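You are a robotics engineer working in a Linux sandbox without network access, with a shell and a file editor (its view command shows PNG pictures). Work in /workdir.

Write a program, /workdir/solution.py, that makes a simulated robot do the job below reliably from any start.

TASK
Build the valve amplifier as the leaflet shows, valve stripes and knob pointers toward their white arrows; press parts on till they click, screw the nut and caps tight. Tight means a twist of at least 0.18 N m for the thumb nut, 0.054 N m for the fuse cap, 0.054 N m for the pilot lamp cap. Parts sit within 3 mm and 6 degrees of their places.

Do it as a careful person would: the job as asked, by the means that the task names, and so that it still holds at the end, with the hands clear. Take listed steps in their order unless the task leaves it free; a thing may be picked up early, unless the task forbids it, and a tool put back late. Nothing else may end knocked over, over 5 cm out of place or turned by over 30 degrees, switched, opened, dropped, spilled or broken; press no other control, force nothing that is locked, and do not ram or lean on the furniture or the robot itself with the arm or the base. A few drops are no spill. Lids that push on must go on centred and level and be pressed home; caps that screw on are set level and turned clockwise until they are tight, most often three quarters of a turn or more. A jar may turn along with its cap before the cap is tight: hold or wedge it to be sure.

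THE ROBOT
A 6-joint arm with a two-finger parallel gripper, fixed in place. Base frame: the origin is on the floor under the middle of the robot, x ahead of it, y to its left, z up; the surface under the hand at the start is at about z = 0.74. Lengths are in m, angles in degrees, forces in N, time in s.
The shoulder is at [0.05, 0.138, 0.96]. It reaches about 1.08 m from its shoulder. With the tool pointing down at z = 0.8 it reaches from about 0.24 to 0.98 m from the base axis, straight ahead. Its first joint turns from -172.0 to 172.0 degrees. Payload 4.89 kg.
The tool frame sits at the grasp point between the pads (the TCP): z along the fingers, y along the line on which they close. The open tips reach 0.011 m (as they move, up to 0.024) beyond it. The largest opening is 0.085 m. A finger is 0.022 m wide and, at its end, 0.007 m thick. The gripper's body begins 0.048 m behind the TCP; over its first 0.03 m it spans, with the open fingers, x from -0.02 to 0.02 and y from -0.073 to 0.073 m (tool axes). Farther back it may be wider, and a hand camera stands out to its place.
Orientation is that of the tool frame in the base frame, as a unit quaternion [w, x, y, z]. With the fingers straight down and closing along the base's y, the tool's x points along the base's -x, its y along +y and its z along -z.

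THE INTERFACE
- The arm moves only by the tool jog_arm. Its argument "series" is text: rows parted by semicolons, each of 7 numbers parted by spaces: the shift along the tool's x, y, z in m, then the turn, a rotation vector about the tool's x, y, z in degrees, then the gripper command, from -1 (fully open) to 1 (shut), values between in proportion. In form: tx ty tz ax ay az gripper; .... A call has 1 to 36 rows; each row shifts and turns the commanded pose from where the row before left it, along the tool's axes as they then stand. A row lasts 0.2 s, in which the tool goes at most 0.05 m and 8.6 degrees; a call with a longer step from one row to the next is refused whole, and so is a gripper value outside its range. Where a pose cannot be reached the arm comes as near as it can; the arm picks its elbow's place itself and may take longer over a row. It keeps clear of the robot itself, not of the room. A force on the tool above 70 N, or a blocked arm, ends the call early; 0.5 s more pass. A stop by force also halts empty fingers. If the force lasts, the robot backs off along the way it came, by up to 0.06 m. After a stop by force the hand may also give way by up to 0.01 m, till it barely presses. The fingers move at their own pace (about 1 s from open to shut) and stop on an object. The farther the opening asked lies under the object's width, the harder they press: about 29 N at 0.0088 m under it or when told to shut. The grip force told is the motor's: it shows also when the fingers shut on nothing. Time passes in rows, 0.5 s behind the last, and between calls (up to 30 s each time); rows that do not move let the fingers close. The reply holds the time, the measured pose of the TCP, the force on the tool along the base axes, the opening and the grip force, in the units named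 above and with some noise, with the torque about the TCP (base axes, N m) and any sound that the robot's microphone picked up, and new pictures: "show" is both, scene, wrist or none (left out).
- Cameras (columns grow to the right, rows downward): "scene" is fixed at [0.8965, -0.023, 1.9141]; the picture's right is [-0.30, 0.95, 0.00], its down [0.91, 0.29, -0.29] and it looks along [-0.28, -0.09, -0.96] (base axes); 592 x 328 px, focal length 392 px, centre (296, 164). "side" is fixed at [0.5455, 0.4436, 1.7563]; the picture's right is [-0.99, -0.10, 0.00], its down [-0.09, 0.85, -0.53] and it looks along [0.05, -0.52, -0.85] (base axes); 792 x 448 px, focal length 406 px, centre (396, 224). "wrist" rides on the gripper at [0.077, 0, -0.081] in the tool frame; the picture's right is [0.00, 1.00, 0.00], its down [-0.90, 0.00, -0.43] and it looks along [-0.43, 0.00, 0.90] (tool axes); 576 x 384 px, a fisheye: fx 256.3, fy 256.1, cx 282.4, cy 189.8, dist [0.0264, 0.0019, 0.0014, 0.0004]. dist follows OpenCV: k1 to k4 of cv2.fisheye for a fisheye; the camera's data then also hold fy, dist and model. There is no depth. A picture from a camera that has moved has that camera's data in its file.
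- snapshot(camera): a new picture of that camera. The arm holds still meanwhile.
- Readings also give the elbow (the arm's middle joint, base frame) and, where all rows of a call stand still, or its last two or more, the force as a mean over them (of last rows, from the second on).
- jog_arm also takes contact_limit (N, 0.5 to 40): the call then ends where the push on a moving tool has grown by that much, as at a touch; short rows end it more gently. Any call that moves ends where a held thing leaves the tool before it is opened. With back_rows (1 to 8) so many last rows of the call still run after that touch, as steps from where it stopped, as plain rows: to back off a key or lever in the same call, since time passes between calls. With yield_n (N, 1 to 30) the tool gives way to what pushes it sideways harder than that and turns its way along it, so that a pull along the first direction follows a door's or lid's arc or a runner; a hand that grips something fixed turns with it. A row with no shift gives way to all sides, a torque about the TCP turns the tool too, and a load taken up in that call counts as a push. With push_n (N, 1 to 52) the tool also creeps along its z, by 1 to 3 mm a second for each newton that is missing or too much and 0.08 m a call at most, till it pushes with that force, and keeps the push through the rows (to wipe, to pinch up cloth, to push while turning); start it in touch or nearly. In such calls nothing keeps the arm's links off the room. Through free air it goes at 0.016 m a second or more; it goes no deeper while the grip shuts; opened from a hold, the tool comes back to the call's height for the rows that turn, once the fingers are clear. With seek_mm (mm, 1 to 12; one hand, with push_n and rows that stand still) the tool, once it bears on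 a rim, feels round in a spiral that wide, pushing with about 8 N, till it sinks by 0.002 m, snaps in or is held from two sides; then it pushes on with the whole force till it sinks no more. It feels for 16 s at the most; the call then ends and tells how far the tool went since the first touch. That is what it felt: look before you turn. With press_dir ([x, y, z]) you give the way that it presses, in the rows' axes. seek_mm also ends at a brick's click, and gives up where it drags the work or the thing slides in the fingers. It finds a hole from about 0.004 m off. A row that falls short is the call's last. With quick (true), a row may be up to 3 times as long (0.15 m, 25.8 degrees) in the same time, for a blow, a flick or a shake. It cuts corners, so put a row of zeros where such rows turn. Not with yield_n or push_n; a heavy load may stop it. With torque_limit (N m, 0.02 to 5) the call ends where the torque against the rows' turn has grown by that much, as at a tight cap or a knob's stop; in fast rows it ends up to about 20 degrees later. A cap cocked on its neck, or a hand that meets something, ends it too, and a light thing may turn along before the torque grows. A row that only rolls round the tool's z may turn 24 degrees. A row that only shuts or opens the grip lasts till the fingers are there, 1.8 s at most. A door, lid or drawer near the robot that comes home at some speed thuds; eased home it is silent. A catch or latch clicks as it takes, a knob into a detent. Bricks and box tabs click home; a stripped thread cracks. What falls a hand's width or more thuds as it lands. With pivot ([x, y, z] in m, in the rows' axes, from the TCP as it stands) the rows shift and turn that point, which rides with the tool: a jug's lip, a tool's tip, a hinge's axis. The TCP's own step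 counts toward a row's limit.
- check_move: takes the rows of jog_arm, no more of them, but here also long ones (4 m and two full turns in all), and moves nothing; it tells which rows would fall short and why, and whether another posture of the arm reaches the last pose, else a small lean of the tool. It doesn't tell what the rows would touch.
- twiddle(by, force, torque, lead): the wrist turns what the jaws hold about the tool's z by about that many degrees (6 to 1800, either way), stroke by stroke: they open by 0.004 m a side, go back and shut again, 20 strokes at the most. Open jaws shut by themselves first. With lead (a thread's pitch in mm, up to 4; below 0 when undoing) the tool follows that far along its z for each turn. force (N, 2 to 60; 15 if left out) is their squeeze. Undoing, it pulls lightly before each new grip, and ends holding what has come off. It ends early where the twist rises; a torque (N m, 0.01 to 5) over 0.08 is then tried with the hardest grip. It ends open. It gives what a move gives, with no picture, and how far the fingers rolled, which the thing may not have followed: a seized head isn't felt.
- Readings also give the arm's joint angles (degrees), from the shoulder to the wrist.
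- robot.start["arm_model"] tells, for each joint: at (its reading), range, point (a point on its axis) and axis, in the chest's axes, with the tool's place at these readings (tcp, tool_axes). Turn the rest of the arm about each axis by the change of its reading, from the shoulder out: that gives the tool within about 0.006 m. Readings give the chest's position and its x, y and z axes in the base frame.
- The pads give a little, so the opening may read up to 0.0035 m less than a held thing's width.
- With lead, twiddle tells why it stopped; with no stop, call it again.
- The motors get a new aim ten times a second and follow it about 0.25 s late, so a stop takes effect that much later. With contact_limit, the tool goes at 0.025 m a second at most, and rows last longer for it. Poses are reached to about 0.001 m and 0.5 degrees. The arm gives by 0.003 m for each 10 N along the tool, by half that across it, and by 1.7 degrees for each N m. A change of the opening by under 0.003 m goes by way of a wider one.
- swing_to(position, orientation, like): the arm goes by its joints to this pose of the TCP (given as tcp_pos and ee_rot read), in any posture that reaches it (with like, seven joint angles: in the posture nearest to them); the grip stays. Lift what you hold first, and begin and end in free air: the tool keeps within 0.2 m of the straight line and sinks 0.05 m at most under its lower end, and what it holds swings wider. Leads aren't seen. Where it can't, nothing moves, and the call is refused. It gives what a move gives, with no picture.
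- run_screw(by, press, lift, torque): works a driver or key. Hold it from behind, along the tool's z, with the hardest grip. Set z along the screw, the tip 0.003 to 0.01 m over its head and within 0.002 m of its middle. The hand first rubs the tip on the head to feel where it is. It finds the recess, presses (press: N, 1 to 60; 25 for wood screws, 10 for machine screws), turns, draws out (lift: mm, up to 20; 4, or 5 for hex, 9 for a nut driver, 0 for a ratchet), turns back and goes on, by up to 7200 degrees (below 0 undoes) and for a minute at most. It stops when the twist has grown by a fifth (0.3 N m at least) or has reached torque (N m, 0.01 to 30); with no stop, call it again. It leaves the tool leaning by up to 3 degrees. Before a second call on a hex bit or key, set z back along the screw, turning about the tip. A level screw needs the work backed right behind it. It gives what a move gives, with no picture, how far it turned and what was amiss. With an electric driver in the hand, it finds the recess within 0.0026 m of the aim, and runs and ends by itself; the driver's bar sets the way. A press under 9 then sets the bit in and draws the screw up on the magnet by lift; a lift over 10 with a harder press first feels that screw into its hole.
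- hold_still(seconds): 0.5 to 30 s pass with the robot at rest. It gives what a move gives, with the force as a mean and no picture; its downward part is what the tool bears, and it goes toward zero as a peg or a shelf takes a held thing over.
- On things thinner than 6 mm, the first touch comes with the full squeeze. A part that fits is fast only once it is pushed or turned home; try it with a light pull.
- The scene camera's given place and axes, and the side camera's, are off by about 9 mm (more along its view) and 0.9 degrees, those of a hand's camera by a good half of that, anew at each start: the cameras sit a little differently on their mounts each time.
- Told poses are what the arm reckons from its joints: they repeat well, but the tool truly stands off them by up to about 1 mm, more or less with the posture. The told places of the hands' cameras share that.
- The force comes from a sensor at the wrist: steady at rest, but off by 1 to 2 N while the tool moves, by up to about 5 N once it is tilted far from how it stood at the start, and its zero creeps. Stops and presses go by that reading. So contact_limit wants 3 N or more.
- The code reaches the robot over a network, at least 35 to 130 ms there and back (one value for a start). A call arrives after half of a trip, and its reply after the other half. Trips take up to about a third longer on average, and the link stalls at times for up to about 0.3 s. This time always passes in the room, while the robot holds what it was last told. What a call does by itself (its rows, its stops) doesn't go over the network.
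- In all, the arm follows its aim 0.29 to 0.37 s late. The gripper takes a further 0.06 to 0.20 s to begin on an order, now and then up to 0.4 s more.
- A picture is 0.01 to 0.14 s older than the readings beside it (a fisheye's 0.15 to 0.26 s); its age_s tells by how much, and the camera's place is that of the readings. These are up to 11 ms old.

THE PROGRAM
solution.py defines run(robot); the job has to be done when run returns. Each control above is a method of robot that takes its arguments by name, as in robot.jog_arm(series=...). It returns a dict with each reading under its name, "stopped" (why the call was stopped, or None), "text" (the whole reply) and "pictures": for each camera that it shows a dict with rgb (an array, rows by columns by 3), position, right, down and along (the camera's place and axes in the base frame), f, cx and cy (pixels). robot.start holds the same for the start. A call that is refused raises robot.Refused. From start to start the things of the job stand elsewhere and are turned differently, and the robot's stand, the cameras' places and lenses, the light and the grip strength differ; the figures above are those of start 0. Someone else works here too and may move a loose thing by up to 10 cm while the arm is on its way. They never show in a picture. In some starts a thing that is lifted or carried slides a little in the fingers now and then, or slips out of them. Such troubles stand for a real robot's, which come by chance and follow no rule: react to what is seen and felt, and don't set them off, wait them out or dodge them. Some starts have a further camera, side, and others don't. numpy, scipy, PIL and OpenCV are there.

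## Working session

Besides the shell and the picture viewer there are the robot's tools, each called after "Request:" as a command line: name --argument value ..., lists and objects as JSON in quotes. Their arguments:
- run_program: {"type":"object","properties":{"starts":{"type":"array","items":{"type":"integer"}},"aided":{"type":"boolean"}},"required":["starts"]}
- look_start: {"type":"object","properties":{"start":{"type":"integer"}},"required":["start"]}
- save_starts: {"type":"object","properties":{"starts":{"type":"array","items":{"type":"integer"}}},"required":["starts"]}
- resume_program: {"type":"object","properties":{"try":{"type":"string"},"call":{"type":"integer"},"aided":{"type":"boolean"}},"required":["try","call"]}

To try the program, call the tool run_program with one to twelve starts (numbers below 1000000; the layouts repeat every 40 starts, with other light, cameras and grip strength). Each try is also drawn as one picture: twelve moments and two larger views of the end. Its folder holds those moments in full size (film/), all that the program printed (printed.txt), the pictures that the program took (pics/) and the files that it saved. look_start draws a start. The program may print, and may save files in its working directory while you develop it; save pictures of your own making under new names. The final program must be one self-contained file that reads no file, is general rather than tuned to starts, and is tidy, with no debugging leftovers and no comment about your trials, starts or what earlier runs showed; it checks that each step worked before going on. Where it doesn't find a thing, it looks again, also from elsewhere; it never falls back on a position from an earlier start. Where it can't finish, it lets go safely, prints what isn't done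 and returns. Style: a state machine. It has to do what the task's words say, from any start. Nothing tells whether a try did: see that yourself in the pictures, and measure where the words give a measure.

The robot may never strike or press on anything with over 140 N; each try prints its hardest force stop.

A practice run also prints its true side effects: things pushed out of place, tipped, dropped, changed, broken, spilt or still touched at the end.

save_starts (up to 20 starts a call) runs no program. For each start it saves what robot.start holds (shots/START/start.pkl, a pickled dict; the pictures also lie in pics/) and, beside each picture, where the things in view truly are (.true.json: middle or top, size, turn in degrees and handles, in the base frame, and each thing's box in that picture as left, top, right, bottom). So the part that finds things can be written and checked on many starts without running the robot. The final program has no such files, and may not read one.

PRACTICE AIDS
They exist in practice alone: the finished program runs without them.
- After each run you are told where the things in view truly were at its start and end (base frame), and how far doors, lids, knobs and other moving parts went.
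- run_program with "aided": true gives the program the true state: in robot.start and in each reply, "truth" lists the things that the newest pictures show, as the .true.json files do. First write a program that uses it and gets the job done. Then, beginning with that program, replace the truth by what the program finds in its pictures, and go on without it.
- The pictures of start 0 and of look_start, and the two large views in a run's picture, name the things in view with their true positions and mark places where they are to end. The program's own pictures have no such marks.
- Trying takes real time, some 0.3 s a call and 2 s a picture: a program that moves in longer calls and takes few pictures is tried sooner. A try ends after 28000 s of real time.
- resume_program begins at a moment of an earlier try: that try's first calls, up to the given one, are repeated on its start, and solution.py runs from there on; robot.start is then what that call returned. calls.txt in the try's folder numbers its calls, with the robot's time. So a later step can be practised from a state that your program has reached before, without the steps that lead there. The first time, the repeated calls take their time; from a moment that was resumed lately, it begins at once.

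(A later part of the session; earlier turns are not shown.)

```bash
cd /workdir; cut -c1-200 runs/016_start0/trace.txt | head -190
```

```text
0 transformer survey #0 t0 r0 at[0.557 0.169 1.051] y0 l0 w85.3
0 transformer calibrate #13 t20 r19 at[0.456 0.203 1.150] y24 l0 w85.3
0 transformer take_stock #29 t62 r43 at[0.702 -0.154 0.885] y108 l0 w85.3
   stock [-2.2 0.8 -5.8 8.4 0.3 0.1] [('shield', 0.82), ('transformer', 0.76), ('fuse cap', 0.71), ('cream knob', 0.62), ('capacitor', 0.62), ('thumb nut', 0.61), ('black knob', 0.58), ('lamp cap', 0.
0 transformer approach #29 t62 r48 at[0.702 -0.154 0.885] y108 l0 w85.3 part[0.738 -0.427 0.740] s0.76
0 transformer pick #31 t77 r54 at[0.739 -0.427 0.842] y94 l0 w74.5 part[0.738 -0.428 0.740] s0.61
0 transformer aim #35 t85 r57 at[0.738 -0.428 0.797] y94 l0 w56.8 h-25.9 e[0.3 -0.3 -0.3] held[0.7 -0.0 -26.9]
      relocate d[0.2 -0.1 0.0] yaw0.00
      measure_held d[0.0 0.4 -0.0] yaw0.0 lean0.0 s0.54
      measure_held d[1.2 -0.0 -1.6] yaw0.0 lean0.7 s0.69
0 transformer insert #37 t91 r62 at[0.765 -0.069 0.886] y4 l0 w56.8 h61.9 e[0.5 -0.2 -0.5] held[1.9 0.4 -28.5]
0 transformer release #40 t100 r67 at[0.765 -0.070 0.824] y4 l-1 w56.8 h-0.1 e[1.1 -0.7 2.3] held[1.9 0.4 -28.5]
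0 transformer check #42 t103 r69 at[0.764 -0.070 0.858] y4 l-1 w67.7
      relocate d[0.0 0.1 0.0] yaw0.02
      check d[0.0 -0.6 -0.8] yaw0.0 lean0.0 s0.65
1 washer approach #43 t104 r70 at[0.764 -0.070 0.858] y4 l-1 w67.7 part[0.542 0.207 0.772] s1.00
      inspect_racked d[-1.2 0.2 0.0] yaw0.0 lean0.0 s0.66
      inspect_racked d[-0.4 -0.4 0.0] yaw0.0 lean0.0 s0.90
1 washer approach #45 t110 r74 at[0.538 0.206 0.842] y25 l-12 w57.5 part[0.543 0.208 0.772] s1.00
      inspect_racked d[0.5 0.2 0.0] yaw-0.1 lean0.0 s0.65
      inspect_racked d[0.4 0.8 0.0] yaw0.0 lean0.0 s0.84
1 washer approach #47 t118 r78 at[0.540 0.207 0.841] y-143 l0 w57.5 part[0.543 0.208 0.772] s1.00
      inspect_racked d[0.2 -0.3 0.0] yaw-0.1 lean0.0 s0.62
      inspect_racked d[0.0 -0.5 0.0] yaw0.0 lean0.0 s0.89
1 washer pick #50 t130 r84 at[0.540 0.208 0.841] y105 l0 w57.5 part[0.543 0.208 0.772] s1.00
1 washer aim #54 t137 r88 at[0.540 0.206 0.822] y105 l0 w41.5 h5.3 e[-2.5 -1.5 -0.9] held[0.8 -0.0 -20.2]
      relocate d[0.0 -0.2 0.0] yaw-0.02
      measure_held d[0.6 0.5 -0.0] yaw0.0 lean0.0 s0.67
      measure_held d[-0.6 0.0 0.8] yaw0.0 lean-1.4 s0.73
1 washer insert #56 t144 r93 at[0.764 -0.069 0.880] y-0 l0 w41.1 h64.1 e[-1.2 0.1 0.1] held[1.4 0.5 -20.2]
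      #59 jog_arm {'contact_limit': 6} F[-1.0 -0.2 0.9] w41.1 h34.2 stopped in row 12: the force on the tool changed by as much as was asked; the commanded pose now lies on the r 
1 washer release #59 t150 r97 at[0.764 -0.069 0.851] y0 l0 w41.1 h34.2 e[0.0 0.0 0.0] held[1.4 0.5 -20.2]
1 washer check #61 t152 r98 at[0.763 -0.069 0.886] y0 l0 w50.3
      relocate d[-0.1 0.5 0.0] yaw-0.00
      check d[0.0 -0.7 0.1] yaw0.0 lean0.0 s0.83
2 thumb nut approach #62 t153 r99 at[0.763 -0.069 0.886] y0 l0 w50.3 part[0.649 -0.398 0.740] s0.61
2 thumb nut pick #64 t158 r102 at[0.649 -0.398 0.841] y-56 l0 w41.1 part[0.649 -0.398 0.740] s0.74
2 thumb nut aim #68 t166 r106 at[0.649 -0.398 0.796] y-56 l0 w24.8 h-26.6 e[0.2 0.0 -0.8] held[-0.1 0.0 -26.6]
      relocate d[-0.1 -0.7 0.0] yaw0.01
      measure_held d[0.9 0.5 -0.0] yaw0.0 lean0.0 s0.73
      measure_held d[-0.2 -0.0 -0.3] yaw0.0 lean2.0 s0.77
2 thumb nut insert #70 t172 r111 at[0.765 -0.069 0.887] y-11 l0 w24.8 h63.9 e[-0.3 -0.6 -0.1] held[0.9 0.5 -26.6]
      #73 jog_arm {'contact_limit': 6} F[-0.6 0.5 0.5] w24.5 h37.6 stopped in row 10: the force on the tool changed by as much as was asked; the commanded pose now lies on the r 
2 thumb nut screw #73 t177 r115 at[0.765 -0.069 0.860] y-11 l0 w24.5 h37.6 e[0.0 0.0 0.0] held[0.9 0.5 -26.6]
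      #74 twiddle {'by': 1080, 'force': 15, 'torque': 0.27, 'lead': 0.8} F[-1.0 0.6 0.5] w37.1 h34.8  {'fingers rolled': 1060.0, 'strokes': 7}
      #75 twiddle {'by': 1080, 'force': 15, 'torque': 0.27, 'lead': 0.8} F[-0.9 -0.3 0.9] w37.1 h33.2  {'fingers rolled': 900.0, 'strokes': 6}
      #76 twiddle {'by': 1080, 'force': 15, 'torque': 0.27, 'lead': 0.8} F[-1.3 0.2 0.5] w37.1 h32.3 the twist at the wrist rose to the torque asked for {'fingers rolled': 203.0, 'strokes': 4}
2 thumb nut release #76 t336 r273 at[0.765 -0.069 0.855] y-41 l-1 w37.1 h32.3 e[0.0 0.0 0.0] held[0.9 0.5 -26.6]
2 thumb nut check #78 t339 r274 at[0.765 -0.069 0.891] y-41 l-1 w34.3
      relocate d[-0.3 0.7 0.0] yaw0.03
      check d[0.0 0.0 -0.9] yaw0.0 lean0.0 s0.50
3 bulb approach #79 t340 r275 at[0.765 -0.069 0.891] y-41 l-1 w34.3 part[0.585 0.124 0.752] s1.00
      inspect_racked d[0.4 -1.2 0.0] yaw0.5 lean0.0 s0.72
      inspect_racked d[-0.1 0.3 0.0] yaw0.0 lean0.0 s0.61
3 bulb pick #81 t344 r278 at[0.585 0.125 0.843] y-69 l0 w40.5 part[0.584 0.125 0.752] s1.00
3 bulb aim #85 t352 r281 at[0.584 0.126 0.826] y-69 l0 w10.5 h-13.7 e[0.3 0.7 0.4] held[0.7 -0.0 -43.2]
      relocate d[-0.0 -0.3 0.0] yaw0.06
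3 bulb insert #87 t359 r286 at[0.637 -0.058 0.867] y36 l-0 w10.5 h27.2 e[-0.1 0.2 0.2] held[0.7 -0.0 -43.2]
      #90 jog_arm {'contact_limit': 6} F[-0.7 -0.7 1.2] w9.9 h2.1 stopped in row 10: the force on the tool changed by as much as was asked; the commanded pose now lies on the r {'heard': 'snap'}
3 bulb release #90 t364 r289 at[0.636 -0.058 0.841] y36 l-0 w9.9 h2.1 e[0.0 0.0 0.0] held[0.7 -0.0 -43.2]
3 bulb check #92 t366 r290 at[0.636 -0.058 0.876] y36 l-0 w19.0
      relocate d[-0.3 -0.0 0.0] yaw0.03
      check d[0.0 0.0 -0.1] yaw0.0 lean0.0 s0.73
4 fuse approach #93 t367 r292 at[0.636 -0.058 0.876] y36 l-0 w19.0 part[0.520 0.147 0.752] s1.00
      inspect_racked d[-0.4 -0.5 0.0] yaw0.1 lean0.0 s0.70
      inspect_racked d[0.0 -0.9 0.0] yaw0.0 lean0.0 s0.50
4 fuse pick #95 t371 r294 at[0.518 0.147 0.842] y36 l0 w40.1 part[0.519 0.147 0.752] s1.00
4 fuse aim #99 t379 r297 at[0.518 0.147 0.831] y36 l0 w6.5 h-14.4 e[-1.5 -0.2 0.3] held[0.9 -0.0 -48.8]
      relocate d[0.2 0.2 0.0] yaw-0.01
4 fuse insert #101 t384 r301 at[0.692 -0.053 0.884] y36 l0 w6.1 h38.8 e[-0.4 0.9 0.8] held[0.9 -0.0 -48.8]
      #104 jog_arm {'contact_limit': 6} F[-0.4 0.0 1.2] w6.1 h1.8 stopped in row 17: the force on the tool changed by as much as was asked; the commanded pose now lies on the r 
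4 fuse release #104 t390 r305 at[0.692 -0.053 0.847] y36 l0 w6.1 h1.8 e[0.0 0.0 0.0] held[0.9 -0.0 -48.8]
4 fuse check #106 t393 r306 at[0.692 -0.054 0.881] y36 l0 w15.0
      relocate d[0.2 -0.1 0.0] yaw-0.01
      check d[-0.0 0.4 -0.7] yaw0.0 lean0.0 s0.43
5 lamp cap approach #107 t394 r307 at[0.692 -0.054 0.881] y36 l0 w15.0 part[0.522 -0.269 0.740] s0.58
      mark -115.5 c-0.30
5 lamp cap pick #109 t398 r311 at[0.522 -0.269 0.843] y71 l0 w42.2 part[0.523 -0.270 0.740] s0.58
5 lamp cap aim #113 t407 r314 at[0.523 -0.270 0.798] y71 l0 w25.2 h-26.0 e[0.3 -0.0 1.0] held[0.0 0.0 -27.7]
      relocate d[-0.2 -0.0 0.0] yaw0.00
      measure_held d[-0.3 0.2 -0.0] yaw0.0 lean0.0 s0.60
      measure_held d[1.3 -0.0 -2.7] yaw0.0 lean2.5 s0.70
5 lamp cap insert #115 t412 r318 at[0.638 -0.057 0.868] y41 l0 w25.2 h44.3 e[0.1 0.1 0.3] held[-0.3 0.2 -27.7]
      #118 jog_arm {'contact_limit': 6} F[-0.7 0.8 1.4] w25.2 h9.8 stopped in row 15: the force on the tool changed by as much as was asked; the commanded pose now lies on the r 
5 lamp cap screw #118 t418 r322 at[0.638 -0.057 0.834] y41 l0 w25.2 h9.8 e[0.0 0.0 0.0] held[-0.3 0.2 -27.7]
      #119 twiddle {'by': 1080, 'force': 15, 'torque': 0.12, 'lead': 1.5} F[-0.2 -0.1 0.3] w38.8 h7.1 the twist at the wrist rose to the torque asked for {'fingers rolled': 702.0, 'strokes': 6}
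5 lamp cap release #119 t468 r359 at[0.637 -0.058 0.831] y-99 l-0 w38.8 h7.1 e[0.0 0.0 0.0] held[-0.3 0.2 -27.7]
5 lamp cap check #121 t471 r360 at[0.637 -0.058 0.868] y-99 l-0 w34.7
      relocate None
      check d[0.0 -0.6 0.2] yaw0.0 lean0.0 s0.68
6 fuse cap approach #122 t472 r361 at[0.636 -0.058 0.868] y-99 l-0 w34.7 part[0.659 -0.495 0.740] s0.71
      mark 82.1 c-0.00
6 fuse cap pick #124 t477 r364 at[0.658 -0.495 0.843] y-99 l0 w40.1 part[0.659 -0.496 0.740] s0.82
6 fuse cap aim #128 t485 r369 at[0.658 -0.496 0.801] y-99 l0 w20.7 h-25.9 e[-0.7 -0.3 0.6] held[-0.4 0.0 -30.6]
      relocate d[-0.4 -0.2 0.0] yaw0.10
      measure_held d[1.4 0.1 0.0] yaw0.0 lean0.0 s0.63
      measure_held d[0.1 -0.0 -1.4] yaw0.0 lean6.0 s0.66
6 fuse cap insert #130 t492 r378 at[0.693 -0.053 0.874] y21 l-0 w20.7 h47.7 e[-0.1 -0.3 -0.3] held[1.1 0.1 -30.6]
      #133 jog_arm {'contact_limit': 6} F[0.1 -0.2 1.0] w20.7 h18.7 stopped in row 12: the force on the tool changed by as much as was asked; the commanded pose now lies on the r 
6 fuse cap screw #133 t498 r383 at[0.692 -0.054 0.845] y22 l0 w20.7 h18.7 e[0.0 0.0 0.0] held[1.1 0.1 -30.6]
      #134 twiddle {'by': 1080, 'force': 15, 'torque': 0.12, 'lead': 1.5} F[-0.5 -0.1 -0.1] w32.3 h16.5 the twist at the wrist rose to the torque asked for {'fingers rolled': 677.0, 'strokes': 6}
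6 fuse cap release #134 t546 r419 at[0.692 -0.054 0.843] y-107 l-0 w32.3 h16.5 e[0.0 0.0 0.0] held[1.1 0.1 -30.6]
6 fuse cap check #136 t549 r420 at[0.692 -0.054 0.878] y-107 l-0 w30.3
      relocate d[-0.4 0.1 0.0] yaw0.05
      check d[0.0 0.0 0.1] yaw0.0 lean0.0 s0.60
7 red knob approach #137 t550 r421 at[0.692 -0.054 0.878] y-107 l-0 w30.3 part[0.551 -0.536 0.740] s0.56
      mark -22.3 c0.96
      mark -22.3 c0.96
7 red knob pick #139 t555 r425 at[0.551 -0.535 0.842] y-107 l0 w40.5 part[0.551 -0.536 0.740] s0.67
7 red knob aim #143 t564 r429 at[0.550 -0.535 0.801] y-100 l0 w21.8 h-25.8 e[-0.9 0.7 0.5] held[0.5 0.0 -30.4]
      relocate d[-0.3 0.1 0.0] yaw0.05
      measure_held d[1.2 0.1 0.0] yaw0.0 lean0.0 s0.40
      measure_held d[0.3 -0.0 -1.6] yaw0.0 lean4.6 s0.49
      mark -26.5 c0.73
7 red knob insert #145 t571 r434 at[0.637 -0.128 0.857] y29 l-0 w21.8 h30.4 e[-0.3 0.5 0.4] held[1.7 0.1 -30.4]
      measure_held d[-0.7 0.2 -0.0] yaw0.0 lean0.0 s0.43
      measure_held d[0.1 0.0 -1.4] yaw0.0 lean5.6 s0.49
      mark -27.0 c0.76
      #150 jog_arm {'contact_limit': 6} F[0.0 -0.7 0.7] w21.8 h4.0 stopped in row 6: the force on the tool changed by as much as was asked; the commanded pose now lies on the ro {'heard': 'snap'}
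7 red knob press #150 t578 r441 at[0.636 -0.129 0.831] y26 l-0 w21.8 h4.0 e[0.0 0.0 0.0] held[0.9 0.2 -30.4]
7 red knob release #152 t581 r444 at[0.636 -0.129 0.831] y26 l-0 w21.8 h4.0 e[0.0 0.0 0.0] held[0.9 0.2 -30.4]
7 red knob check #154 t584 r445 at[0.637 -0.129 0.865] y26 l-0 w30.3
      relocate d[-0.0 -0.0 0.0] yaw0.02
      check d[0.0 0.0 0.2] yaw0.0 lean0.0 s0.59
8 cream knob approach #155 t585 r446 at[0.637 -0.129 0.865] y26 l-0 w30.3 part[0.444 -0.563 0.740] s0.57
      mark 163.3 c0.46
8 cream knob pick #157 t590 r449 at[0.444 -0.562 0.844] y26 l0 w39.4 part[0.443 -0.564 0.740] s0.61
8 cream knob aim #161 t598 r452 at[0.443 -0.563 0.801] y40 l0 w21.8 h-26.6 e[-0.8 0.9 1.0] held[0.2 -0.0 -31.7]
      relocate d[0.0 -0.2 0.0] yaw-0.06
      measure_held d[-1.5 -0.1 -0.0] yaw0.0 lean0.0 s0.67
      measure_held d[0.4 -0.0 -1.9] yaw0.0 lean5.6 s0.72
      mark 145.0 c0.71
8 cream knob insert #163 t607 r460 at[0.637 -0.187 0.857] y-150 l0 w21.8 h29.6 e[-0.2 0.9 -0.4] held[-1.2 -0.1 -31.7]
      measure_held d[0.2 -0.0 -0.0] yaw0.0 lean0.0 s0.69
      measure_held d[1.1 -0.0 -1.1] yaw0.0 lean-1.5 s0.73
      mark 146.5 c0.77
      #168 jog_arm {'contact_limit': 6} F[-0.2 -0.9 -2.1] w21.8 h4.0 stopped in row 6: the force on the tool changed by as much as was asked; the commanded pose now lies on the ro {'heard': 'snap'}
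8 cream knob press #168 t614 r467 at[0.636 -0.188 0.832] y-145 l-0 w21.8 h4.0 e[0.0 0.0 0.0] held[-1.0 -0.1 -31.7]
8 cream knob release #170 t617 r470 at[0.636 -0.188 0.832] y-145 l-0 w21.8 h4.0 e[0.0 0.0 0.0] held[-1.0 -0.1 -31.7]
8 cream knob check #172 t620 r471 at[0.635 -0.188 0.867] y-145 l-0 w30.9
      relocate d[-0.1 0.3 0.0] yaw-0.03
      check d[-0.0 -0.1 -0.4] yaw0.0 lean0.0 s0.70
9 cream knob approach #173 t621 r473 at[0.635 -0.188 0.867] y-145 l-0 w30.9 part[0.883 -0.640 0.740] s0.62
      mark -118.0 c0.52
9 cream knob pick #176 t635 r479 at[0.876 -0.630 0.843] y124 l42 w39.4 part[0.886 -0.644 0.740] s0.68
9 cream knob set_down #180 t643 r482 at[0.879 -0.633 0.801] y124 l42 w22.1 h-26.1 e[-0.3 0.2 0.9] held[11.8 -0.0 -31.4]
   TROUBLE there is no free way
9 cream knob recover #180 t643 r483 at[0.879 -0.633 0.801] y124 l42 w22.1 h-26.1 e[-0.3 0.2 0.9] held[11.8 -0.0 -31.4]
9 cream knob set_down #181 t645 r484 at[0.880 -0.634 0.831] y124 l42 w22.1 h3.4 e[0.2 -0.4 -0.5] held[11.8 -0.0 -31.4]
   TROUBLE there is no free way
9 cream knob recover #181 t645 r484 at[0.880 -0.634 0.831] y124 l42 w22.1 h3.4 e[0.2 -0.4 -0.5] held[11.8 -0.0 -31.4]
9 cream knob set_down #182 t648 r486 at[0.880 -0.634 0.861] y124 l42 w22.1 h33.8 e[0.3 -0.2 0.4] held[11.8 -0.0 -31.4]
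   TROUBLE there is no free way
9 cream knob recover #182 t648 r486 at[0.880 -0.634 0.861] y124 l42 w22.1 h33.8 e[0.3 -0.2 0.4] held[11.8 -0.0 -31.4]
9 cream knob set_down #183 t650 r487 at[0.880 -0.634 0.891] y123 l42 w22.1 h63.5 e[0.2 0.2 -0.3] held[11.8 -0.0 -31.4]
   TROUBLE there is no free way
9 cream knob recover #183 t650 r487 at[0.880 -0.634 0.891] y123 l42 w22.1 h63.5 e[0.2 0.2 -0.3] held[11.8 -0.0 -31.4]
9 cream knob set_down #184 t652 r488 at[0.880 -0.634 0.921] y124 l42 w22.1 h93.5 e[-0.2 -0.2 -0.0] held[11.8 -0.0 -31.4]
   TROUBLE there is no free way
9 cream knob recover #184 t652 r488 at[0.880 -0.634 0.921] y124 l42 w22.1 h93.5 e[-0.2 -0.2 -0.0] held[11.8 -0.0 -31.4]
9 cream knob set_down #185 t654 r490 at[0.880 -0.634 0.952] y124 l42 w22.1 h124.3 e[0.4 -0.5 0.8] held[11.8 -0.0 -31.4]
   TROUBLE there is no free way
9 cream knob recover #185 t654 r490 at[0.880 -0.634 0.952] y124 l42 w22.1 h124.3 e[0.4 -0.5 0.8] held[11.8 -0.0 -31.4]
9 cream knob set_down #186 t657 r491 at[0.880 -0.634 0.981] y123 l42 w22.1 h153.9 e[0.2 0.2 -0.4] held[11.8 -0.0 -31.4]
   TROUBLE there is no free way
9 cream knob recover #186 t657 r491 at[0.880 -0.634 0.981] y123 l42 w22.1 h153.9 e[0.2 0.2 -0.4] held[11.8 -0.0 -31.4]
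9 cream knob set_down #187 t659 r492 at[0.880 -0.634 1.012] y124 l42 w22.1 h184.2 e[-0.3 0.3 0.3] held[11.8 -0.0 -31.4]
   TROUBLE there is no free way
9 cream knob recover #187 t659 r492 at[0.880 -0.634 1.012] y124 l42 w22.1 h184.2 e[-0.3 0.3 0.3] held[11.8 -0.0 -31.4]
9 cream knob set_down #188 t660 r493 at[0.879 -0.633 1.021] y124 l42 w22.1 h193.6 e[0.0 0.0 0.0] held[11.8 -0.0 -31.4]
   TROUBLE there is no free way
9 cream knob recover #188 t660 r493 at[0.879 -0.633 1.021] y124 l42 w22.1 h193.6 e[0.0 0.0 0.0] held[11.8 -0.0 -31.4]
9 cream knob set_down #189 t661 r493 at[0.877 -0.632 1.035] y124 l42 w22.1 h208.2 e[0.0 0.0 0.0] held[11.8 -0.0 -31.4]
   TROUBLE there is no free way
9 cream knob recover #189 t661 r493 at[0.877 -0.632 1.035] y124 l42 w22.1 h208.2 e[0.0 0.0 0.0] held[11.8 -0.0 -31.4]
9 cream knob set_down #190 t663 r494 at[0.876 -0.631 1.045] y124 l43 w22.1 h217.5 e[0.0 0.0 0.0] held[11.8 -0.0 -31.4]
   TROUBLE there is no free way
9 cream knob recover #190 t663 r494 at[0.876 -0.631 1.045] y124 l43 w22.1 h217.5 e[0.0 0.0 0.0] held[11.8 -0.0 -31.4]
9 cream knob finish #190 t663 r494 at[0.876 -0.631 1.045] y124 l43 w22.1 h217.5 e[0.0 0.0 0.0] held[11.8 -0.0 -31.4]
```

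```bash
cd /workdir; ls; ls runs; wc -l src/*.py dev/*.py; cat build.sh; cat src/a_base.py src/b_things.py
```

```text
__pycache__
base.py
build.sh
cal0.py
cal1.py
chassis_views.pkl
d0.npy
dev
geo.py
geo2.py
geo3.py
pics
runs
shots
solution.py
src
start0
t1.py
util.py
v
003_start8
004_start0
005_start0
006_start0
007_start0
008_start0
009_start0
010_start0
011_start0
012_start0
013_start0
014_start0
014_start4
015_start1
015_start10
015_start12
015_start17
015_start28
015_start38
015_start6
015_start7
016_start0
  104 src/a_base.py
   96 src/b_things.py
  124 src/c_view.py
  114 src/d_fit.py
  183 src/e_find.py
   91 src/k_kin.py
  138 src/l_world.py
   78 src/m_arm.py
  113 src/n_plan.py
  442 src/p_job.py
   34 dev/c1.py
   31 dev/e1.py
   19 dev/e2.py
   24 dev/e3.py
   19 dev/e4.py
   23 dev/e5.py
   22 dev/e6.py
   68 dev/expbase.py
   25 dev/lib.py
    9 dev/old.py
   13 dev/sheet.py
   14 dev/stats.py
    6 dev/t1.py
    9 dev/t2.py
   26 dev/t3.py
   22 dev/t4.py
   13 dev/t5.py
   27 dev/t6.py
   50 dev/t7.py
   16 dev/t_kin.py
   47 dev/trace.py
 2000 total
#!/bin/sh
cd /workdir; if [ "$1" = final ]; then cat src/*.py > solution.py; else cat src/*.py dev/trace.py > solution.py; fi; python3 -m py_compile solution.py
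"""Builds the valve amplifier: a state machine over the steps of the leaflet.

Every part is found in the pictures of the hand camera, gripped from above, measured
again in the fingers, and fitted under force control. Lengths are in metres and angles
in degrees, except where a table says millimetres.
"""
import itertools
from collections import Counter
from dataclasses import dataclass, field, replace
from functools import cached_property, lru_cache

import cv2
import numpy as np
from scipy import ndimage
from scipy.optimize import least_squares
from scipy.spatial.transform import Rotation

MM = 0.001
UP = np.array([0.0, 0.0, 1.0])
TABLE = 0.74


# ---------------------------------------------------------------- geometry

def wrap(angle):
    return (angle + 180.0) % 360.0 - 180.0


def heading(vector):
    return float(np.degrees(np.arctan2(vector[1], vector[0])))


def along(angle):
    """Level unit vector (or vectors) with this heading."""
    a = np.radians(angle)
    return np.stack([np.cos(a), np.sin(a), np.zeros_like(a)], -1)


def unit(vectors):
    return vectors / np.maximum(np.linalg.norm(vectors, axis=-1, keepdims=True), 1e-12)


def spacing(a, b):
    """Level distance between points."""
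    return np.linalg.norm(np.asarray(a)[..., :2] - np.asarray(b)[..., :2], axis=-1)


def turn_z(angle):
    return np.array([along(angle), along(angle + 90.0), UP]).T


def turn_y(angle):
    c, s = np.cos(np.radians(angle)), np.sin(np.radians(angle))
    return np.array([[c, 0, s], [0, 1, 0], [-s, 0, c]])


def ramp(value, zero, one):
    return np.clip((value - zero) / (one - zero), 0, 1)


def grid(*ranges):
    """All combinations of the values given, one to a row."""
    return np.stack(np.meshgrid(*ranges, indexing="ij"), -1).reshape(-1, len(ranges))


def steps(half, step):
    """Values from -half to half."""
    return np.arange(-round(half / step), round(half / step) + 1) * step


@dataclass(frozen=True)
class Pose:
    """A place, a turn about the vertical, and then a lean about the turned y axis."""
    at: np.ndarray
    yaw: float = 0.0
    lean: float = 0.0

    @property
    def axes(self):
        return turn_z(self.yaw) @ turn_y(self.lean)

    @property
    def tool_axes(self):
        """The axes of a tool in this pose: it points down, its camera toward -x."""
        return self.axes * [-1, 1, -1]

    def to_world(self, points):
        return self.at + np.asarray(points) @ self.axes.T

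    def to_local(self, points):
        return (np.asarray(points) - self.at) @ self.axes

    def shifted(self, shift):
        return replace(self, at=self.at + shift)

    def raised(self, height):
        return self.shifted(UP * height)

    def at_height(self, z):
        return self.raised(z - self.at[2])


class Trouble(Exception):
    """A step did not go as it should."""


# ---------------------------------------------------------------- the kit (millimetres)

@dataclass(frozen=True)
class Kind:
    """A sort of part. Its outline is a stack of convex pieces, each a list of (radius, height)."""
    name: str
    colour: str
    outline: tuple
    width: float          # between the pads
    tips: float           # height of the finger tips above the foot, when gripped
    mark: str = ""        # what shows its direction: a pointer or a stripe
    girth: float = 0.0    # radius of what the outline leaves out

    @property
    def radius(self):
        return max(self.girth, *(r for piece in self.outline for r, _ in piece)) * MM

    @property
    def height(self):
        return max(z for piece in self.outline for _, z in piece) * MM


def drum(radius, foot, top, *circles):
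    """A cylinder, with its top face and the circles on that."""
    return ((radius, foot), (radius, top)), *(((r, top),) for r in (radius, *circles))


def dome(radius, foot, top):
    return tuple((radius * np.cos(a), foot + (top - foot) * np.sin(a)) for a in np.radians([0, 20, 40, 60, 80]))


KNOB = (((13.5, 0.5), (13.5, 3)), *drum(10.7, 3, 19.5))
TRANSFORMER = Kind("transformer", "copper", (((29, 2), (28.5, 28)), ((3.1, 29),)), 58, 8)
WASHER = Kind("washer", "steel", (((21, 2),), ((2.8, 2),)), 41.5, -2)
NUT = Kind("thumb nut", "brass", drum(11.7, 3.3, 14, 2.7), 25, 3, girth=12.5)
BULB = Kind("bulb", "steel", (((5.2, 10), *dome(5.2, 23.5, 28.5)),), 10.5, 19)
FUSE = Kind("fuse", "steel", drum(3, 10, 32), 6.4, 24)
LAMP_CAP = Kind("lamp cap", "red", (((13, 10),), ((12, 10), *dome(12, 16, 28))), 26, 3)
FUSE_CAP = Kind("fuse cap", "black", drum(10.5, 0.4, 20.5), 21, 6)
RED_KNOB = Kind("red knob", "red", KNOB, 21.5, 6, "pointer")
CREAM_KNOB = Kind("cream knob", "cream", KNOB, 21.5, 6, "pointer")
BLACK_KNOB = Kind("black knob", "black", KNOB, 21.5, 6, "pointer")
CAPACITOR = Kind("capacitor", "blue", (((15, 0.7), (15, 49)), ((11.7, 50),)), 30, 30)
RECTIFIER = Kind("rectifier valve", "steel", (*drum(16, 13.5, 34), dome(14.1, 98, 108.5)), 41, 65, "stripe", 20.5)
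POWER_VALVE = Kind("power valve", "steel", (*drum(16, 14, 34.5), dome(14.5, 82, 93.5)), 29.5, 61, "stripe")
SMALL_VALVE = Kind("small valve", "steel", (*drum(16, 14.6, 30.5), dome(14, 61, 71.5)), 28, 43, "stripe")
SHIELD = Kind("shield", "steel", (((17.5, 65),), ((7.8, 65),)), 39.5, 40, girth=20)

LOOSE = (TRANSFORMER, NUT, LAMP_CAP, FUSE_CAP, RED_KNOB, CREAM_KNOB, BLACK_KNOB, CAPACITOR, SHIELD)
TWINS = {LAMP_CAP: RED_KNOB, RED_KNOB: LAMP_CAP, FUSE_CAP: BLACK_KNOB, BLACK_KNOB: FUSE_CAP}

CHASSIS_HALF, CHASSIS_TOP = np.array([160, 100]) * MM, TABLE + 56 * MM
SOCKETS = [(-35, 66), (40, 66), (115, 66), (56, -2), (124, -2)]
SHAFTS = [(-55, -68), (5, -68), (65, -68), (125, -68)]
CUPS = [(-68, -4), (-8, -2)]
BOLT, LAMP_HOLDER, FUSE_HOLDER = (-115, 58), (-125, -70), (-130, -14)
ARROWS = np.array([(x, y - 25, 0) for x, y in SOCKETS] + [(x, y + 20, 0) for x, y in SHAFTS]) * MM

RACK_HALF, RACK_TOP = np.array([122, 60]) * MM, TABLE + 22 * MM
RACK_SLOTS = [(RECTIFIER, (-96, -34, -14.6)), (WASHER, (-32, -34, 10)), (FUSE, (32, -34, -10)),
              (SMALL_VALVE, (96, -34, -14.6)), (POWER_VALVE, (-96, 34, -14.6)), (POWER_VALVE, (-32, 34, -14.6)),
              (BULB, (32, 34, -10)), (SMALL_VALVE, (96, 34, -14.6))]

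LEAFLET_HALF, LEAFLET_DEPTH, LEAFLET_HEIGHT = 209 * MM, 150 * MM, 261 * MM


@dataclass(frozen=True)
class Step:
    """A step of the leaflet. Heights are those of the part's foot above the chassis's plate."""
    kind: Kind
    spot: tuple
    entry: float          # where the part first meets its fitting
    seat: float           # where it is home, or where its thread begins
    fastening: str = ""   # a click, a screw, or none
    facing: float = 0.0   # heading of its mark on the chassis
    pitch: float = 0.0
    travel: float = 0.0   # how far it screws down
    torque: float = 0.0   # in N m


STEPS = [
    Step(TRANSFORMER, BOLT, 50, 1),
    Step(WASHER, BOLT, 50, 31),
    Step(NUT, BOLT, 50, 38, "screw", pitch=0.8, travel=5, torque=0.27),
    Step(BULB, LAMP_HOLDER, 13, 2),
    Step(FUSE, FUSE_HOLDER, 24, 2),
    Step(LAMP_CAP, LAMP_HOLDER, 30, 10, "screw", pitch=1.5, travel=3, torque=0.12),
    Step(FUSE_CAP, FUSE_HOLDER, 34, 19, "screw", pitch=1.5, travel=3, torque=0.12),
    *(Step(kind, spot, 16, 4, "click", 90) for kind, spot in zip((RED_KNOB, CREAM_KNOB, CREAM_KNOB, BLACK_KNOB), SHAFTS)),
    *(Step(CAPACITOR, spot, 12, 0, "click") for spot in CUPS),
    *(Step(kind, spot, 4, -10.6, "click", -90)
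      for kind, spot in zip((RECTIFIER, POWER_VALVE, POWER_VALVE, SMALL_VALVE, SMALL_VALVE), SOCKETS)),
    *(Step(SHIELD, spot, 62, 0.5, "click") for spot in SOCKETS[3:]),
]
```

```bash
cd /workdir; cat src/c_view.py src/d_fit.py
```

```text
# ---------------------------------------------------------------- pictures

def sample(image, pixels, smooth=cv2.INTER_LINEAR):
    """The image's values at any array of pixel places; zero outside."""
    flat = pixels.reshape(-1, 2).astype(np.float32)
    padded = np.resize(flat, (-(-len(flat) // 1024), 1024, 2))
    values = cv2.remap(image, padded, None, smooth)
    return values.reshape(padded.shape[0] * 1024, -1)[:len(flat)].reshape(pixels.shape[:-1] + image.shape[2:])


def blur(image, sigma):
    return cv2.GaussianBlur(image.astype(np.float32), (0, 0), sigma)


@dataclass
class Camera:
    """What is learnt about the hand camera: the error of its mount, and the mat's tint in it."""
    mount: np.ndarray = field(default_factory=lambda: np.zeros(6))
    mat: np.ndarray = None
    doubt: int = 14


class View:
    """A picture of the hand camera, taken with the tool at `tool`."""

    def __init__(self, picture, camera, tool, opening):
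        self.camera, self.tool, self.opening = camera, tool, opening
        self.rgb = picture["rgb"]
        self.focal = np.array([picture["f"], picture.get("fy", picture["f"])])
        self.centre = np.array([picture["cx"], picture["cy"]])
        self.dist = picture["dist"]
        self.told_at = np.array(picture["position"])
        self.told_axes = Rotation.from_matrix(np.array([picture[k] for k in ("right", "down", "along")]).T).as_matrix()

    @property
    def at(self):
        return self.told_at + self.told_axes @ self.camera.mount[:3]

    def project(self, points):
        axes = self.told_axes @ Rotation.from_rotvec(self.camera.mount[3:]).as_matrix()
        local = (points - self.at) @ axes
        radial = np.maximum(np.hypot(local[..., 0], local[..., 1]), 1e-9)
        angle = np.arctan2(radial, local[..., 2])
        a2, k = angle * angle, [float(value) for value in self.dist]
        bent = angle * (1 + a2 * (k[0] + a2 * (k[1] + a2 * (k[2] + a2 * k[3]))))
        return self.centre + self.focal * local[..., :2] * (bent / radial)[..., None]

    def scale(self, point):
        """Pixels to the metre at this point."""
        return self.focal[0] / np.linalg.norm(point - self.at)

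    @cached_property
    def clear(self):
        """One where neither the hand nor the rim of the lens is in the way."""
        rows, columns = np.indices(self.rgb.shape[:2])
        mask = (np.hypot(columns - self.centre[0], rows - self.centre[1]) < 0.47 * self.rgb.shape[1]).astype(np.uint8)
        for low, high in finger_boxes(self.opening) + [PALM_BOX]:
            corners = self.project(self.tool.to_world(grid(*np.c_[low, high])))
            hull = cv2.convexHull(corners.astype(np.int32))
            cv2.fillConvexPoly(mask, hull, 0)
            cv2.polylines(mask, [hull], True, 0, 2 * self.camera.doubt)
        return mask.astype(np.float32)

    def shows(self, points):
        return sample(self.clear, self.project(points)) > 0.99

    @cached_property
    def tints(self):
        """Logarithms of red over green, of blue over green, and of green."""
        red, green, blue = np.moveaxis(np.log(blur(self.rgb, 0.7) + 8), 2, 0)
        return np.dstack([red - green, blue - green, green])

    @cached_property
    def colours(self):
        """For each colour of the scene, how well each pixel fits it."""
        u, v = np.moveaxis(self.tints[..., :2] - self.camera.mat, 2, 0)
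        mat = ramp(np.hypot(u, v), 0.045, 0.02)
        light = self.tints[..., 2]
        weight = mat * self.clear + 1e-3
        light = light - blur(light * weight, 12) / blur(weight, 12)
        neutral = ramp(np.hypot(u - 0.02, v - 0.05), 0.11, 0.07)
        white = neutral * ramp(self.tints[..., 2] - np.average(self.tints[..., 2], weights=weight), 0.1, 0.35)
        colours = {
            "mat": mat,
            "teal": ramp(np.hypot(u + 0.17, v - 0.14), 0.11, 0.06),
            "wood": ramp(np.hypot(2 * (u - 0.31), v + 0.53), 0.3, 0.18),
            "blue": ramp(v, 0.2, 0.4),
            "red": ramp(u, 0.15, 0.35) * ramp(v / np.maximum(u, 0.1), -0.45, -0.25),
            "copper": ramp(u, 0.38, 0.48) * ramp(v, -0.15, -0.3),
            "brass": ramp(v, -0.2, -0.35) * ramp(u / np.maximum(-v, 0.1), 0.65, 0.45),
            "cream": ramp(np.hypot(u - 0.07, v + 0.13), 0.11, 0.06),
            "black": neutral * ramp(light, -0.25, -0.55),
            "steel": neutral * ramp(0.5 * u + v + 0.06 * np.abs(light), 0.015, 0.045),
            "hollow": neutral * ramp(blur(light, 5) - light, 0.03, 0.25),
            "print": ramp(blur(white * np.abs(light - blur(light, 2)), 5), 0.005, 0.02) * (1 - mat),
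        }
        return {name: image.astype(np.float32) for name, image in colours.items()}

    @cached_property
    def edges(self):
        """The structure tensor, scaled so that faint edges count nearly as much as strong ones."""
        image = blur(self.rgb, 0.7)
        gx, gy = (cv2.Sobel(image, cv2.CV_32F, *order, scale=1 / 8) for order in ((1, 0), (0, 1)))
        tensor = np.dstack([(gx * gx).sum(2), (gx * gy).sum(2), (gy * gy).sum(2)])
        strongest = blur(cv2.dilate(tensor[..., 0] + tensor[..., 2], np.ones((5, 5))), 1.0)
        return tensor / (strongest + 60)[..., None]

    def edge_strength(self, points, normals):
        """From 0 to 1: how much of an edge with these normals lies at the points."""
        xx, xy, yy = np.moveaxis(sample(self.edges, self.project(points), cv2.INTER_CUBIC), -1, 0)
        nx, ny = normals.T
        across = xx * nx * nx + 2 * xy * nx * ny + yy * ny * ny
        return np.sqrt(np.maximum(3 * across - 2 * (xx + yy), 0))


def mat_tint(view):
    """The commonest tint on the table in front of the robot."""
    polar = grid(np.arange(0.4, 0.85, 0.01), np.arange(-45.0, 25.0))
    points = along(polar[:, 1]) * polar[:, :1] + TABLE * UP
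    tints = sample(view.tints, view.project(points[view.shows(points)]))[:, :2]
    counts = (np.linalg.norm(tints[::10, None] - tints, axis=2) < 0.02).sum(1)
    return np.median(tints[np.linalg.norm(tints - tints[::10][counts.argmax()], axis=1) < 0.04], axis=0)


# ---------------------------------------------------------------- fitting outlines to pictures

def circle(radius, centre, count=36):
    return along(np.arange(count) * 360.0 / count) * radius + centre


def sides(loop):
    """The segments of a closed line."""
    return np.stack([loop, np.roll(loop, -1, axis=0)], 1)


def rectangle(half, z=0.0):
    return np.array([(-half[0], -half[1], z), (half[0], -half[1], z), (half[0], half[1], z), (-half[0], half[1], z)])


def subdivided(segments, step):
    """Points about `step` apart on the segments, and the direction at each."""
    runs = segments[:, 1] - segments[:, 0]
    lengths = np.linalg.norm(runs, axis=1)
    ends = np.cumsum(lengths)
    marks = np.arange(step / 2, ends[-1], step)
    index = np.searchsorted(ends, marks)
    return segments[index, 1] - unit(runs[index]) * (ends[index] - marks)[:, None], unit(runs[index])


def part_outline(kind):
    """A function that gives the visible outline of a part, in the part's own axes."""
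    pieces = [np.vstack([circle(r, UP * z) for r, z in piece]) * MM for piece in kind.outline]

    def outline(view, pose):
        visible, cover = [], []
        for piece in reversed(pieces):
            pixels = view.project(pose.to_world(piece)).astype(np.float32)
            hull = cv2.convexHull(pixels, returnPoints=False)[:, 0]
            points, ways = subdivided(sides(piece[hull]), 1.5 / view.scale(pose.at))
            free = [all(cv2.pointPolygonTest(shape, pixel, True) < -0.5 for shape in cover)
                    for pixel in view.project(pose.to_world(points)).tolist()]
            visible.append((points[free], ways[free]))
            cover.append(pixels[hull])
        return tuple(np.vstack(column) for column in zip(*visible))
    return outline


def drawn_outline(*loops):
    """The same for lines that look alike from every side."""
    segments = np.vstack([sides(loop) for loop in loops])
    return lambda view, pose: subdivided(segments, 5.0 / view.scale(pose.at))


def align(views, outline, pose, x=0.0, y=0.0, z=0.0, yaw=0.0, lean=0.0, pull=0.0):
    """Moves the pose, within the spans given, to where its outline lies best on the edges.

    Gives that pose and a score from 0 to 1. `pull` is what a move by a whole span costs.
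    """
    spans = np.array([x, y, z, np.radians(yaw), np.radians(lean)])
    moved, score = np.zeros(5), 0.0
    for stage, pixels in enumerate((1.3, 0.45, 0.15)):
        seen = []
        for view in views:
            local, ways = outline(view, pose)
            shown = view.shows(pose.to_world(local))
            if shown.mean() > 0.25:
                thin = 1 if stage else 1 + shown.sum() // 130
                seen.append((view, local[shown][::thin], ways[shown][::thin]))
        if not seen:
            return pose, 0.0
        everything = np.vstack([local for _, local, _ in seen])
        middle = everything.mean(0)
        lever = np.linalg.norm(everything - middle, axis=1).mean()
        step = pixels / np.mean([view.scale(pose.at) for view, _, _ in seen]) / np.array([1, 1, 1, lever, lever])
        reach = np.minimum(spans, 3 * step) if stage else spans
        moves = grid(*(steps(half, size) for half, size in zip(reach, step)))
        scores = np.zeros(len(moves))
        for view, local, ways in seen:
            points = pose.to_world(local)
            tangent = unit(view.project(pose.to_world(local + MM * ways)) - view.project(points))
            motions = np.stack([*np.broadcast_to(np.eye(3)[:, None], (3, *local.shape)),
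                                np.cross(UP, local - middle), np.cross([0, 1, 0], local - middle)]) @ pose.axes.T
            strength = view.edge_strength(points + np.tensordot(moves, motions, 1), tangent[:, ::-1] * [1, -1])
            scores += strength.sum(1) / len(everything)
        best = np.argmax(scores - pull * (((moved + moves) / np.maximum(spans, 1e-9)) ** 2).sum(1))
        moved, score = moved + moves[best], scores[best]
        turned = Pose(np.zeros(3), pose.yaw + np.degrees(moves[best, 3]), pose.lean + np.degrees(moves[best, 4]))
        pose = turned.shifted(pose.to_world(middle + moves[best, :3]) - turned.to_world(middle))
    return pose, float(score)


def colour_share(views, kind, pose):
    """How much of the part, standing in this pose, has the part's colour."""
    (radius, foot), (_, top) = kind.outline[0][0], max(kind.outline[-1], key=lambda ring: ring[1])
    points = pose.to_world(np.vstack([circle(0.7 * radius, UP * z, 12) for z in np.linspace(foot, top, 5)[1:]]) * MM)
    values = np.concatenate([sample(view.colours[kind.colour], view.project(points[view.shows(points)]))
                             for view in views if view.shows(points).any()] or [[0.0]])
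    return float(values.mean())


def read_mark(view, kind, pose):
    """The heading of a knob's pointer or a valve's stripe, and its contrast against what lies beside it."""
    light = np.log(blur(view.rgb[..., 1], 0.6) + 8) * (-1 if kind.colour == "cream" else 1)
    if kind.mark == "pointer":
        angles = np.arange(0.0, 360.0, 0.5)
        line = along(angles)[:, None] * np.linspace(2.5, 9.5, 12)[:, None] + UP * 20
        strips = [line + along(angles + 90.0)[:, None] * offset for offset in (-0.5, 0.5, -2.2, 2.2)]
    else:
        angles = heading(pose.to_local(view.at)) + steps(65.0, 0.5)
        strips = [along(angles + offset)[:, None] * 16 + np.linspace(17, 29, 12)[:, None] * UP
                  for offset in (-4, 4, -12, 12)]
    values = [sample(light, view.project(pose.to_world(strip * MM)), cv2.INTER_CUBIC) for strip in strips]
    rise = (values[0] + values[1] - values[2] - values[3]).mean(1) / 2
    best = ndimage.gaussian_filter1d(rise, 4, mode="wrap").argmax()
    contrast = np.percentile(np.minimum(values[0] - values[2], values[1] - values[3])[best], 25)
    return pose.yaw + angles[best], float(contrast)
```

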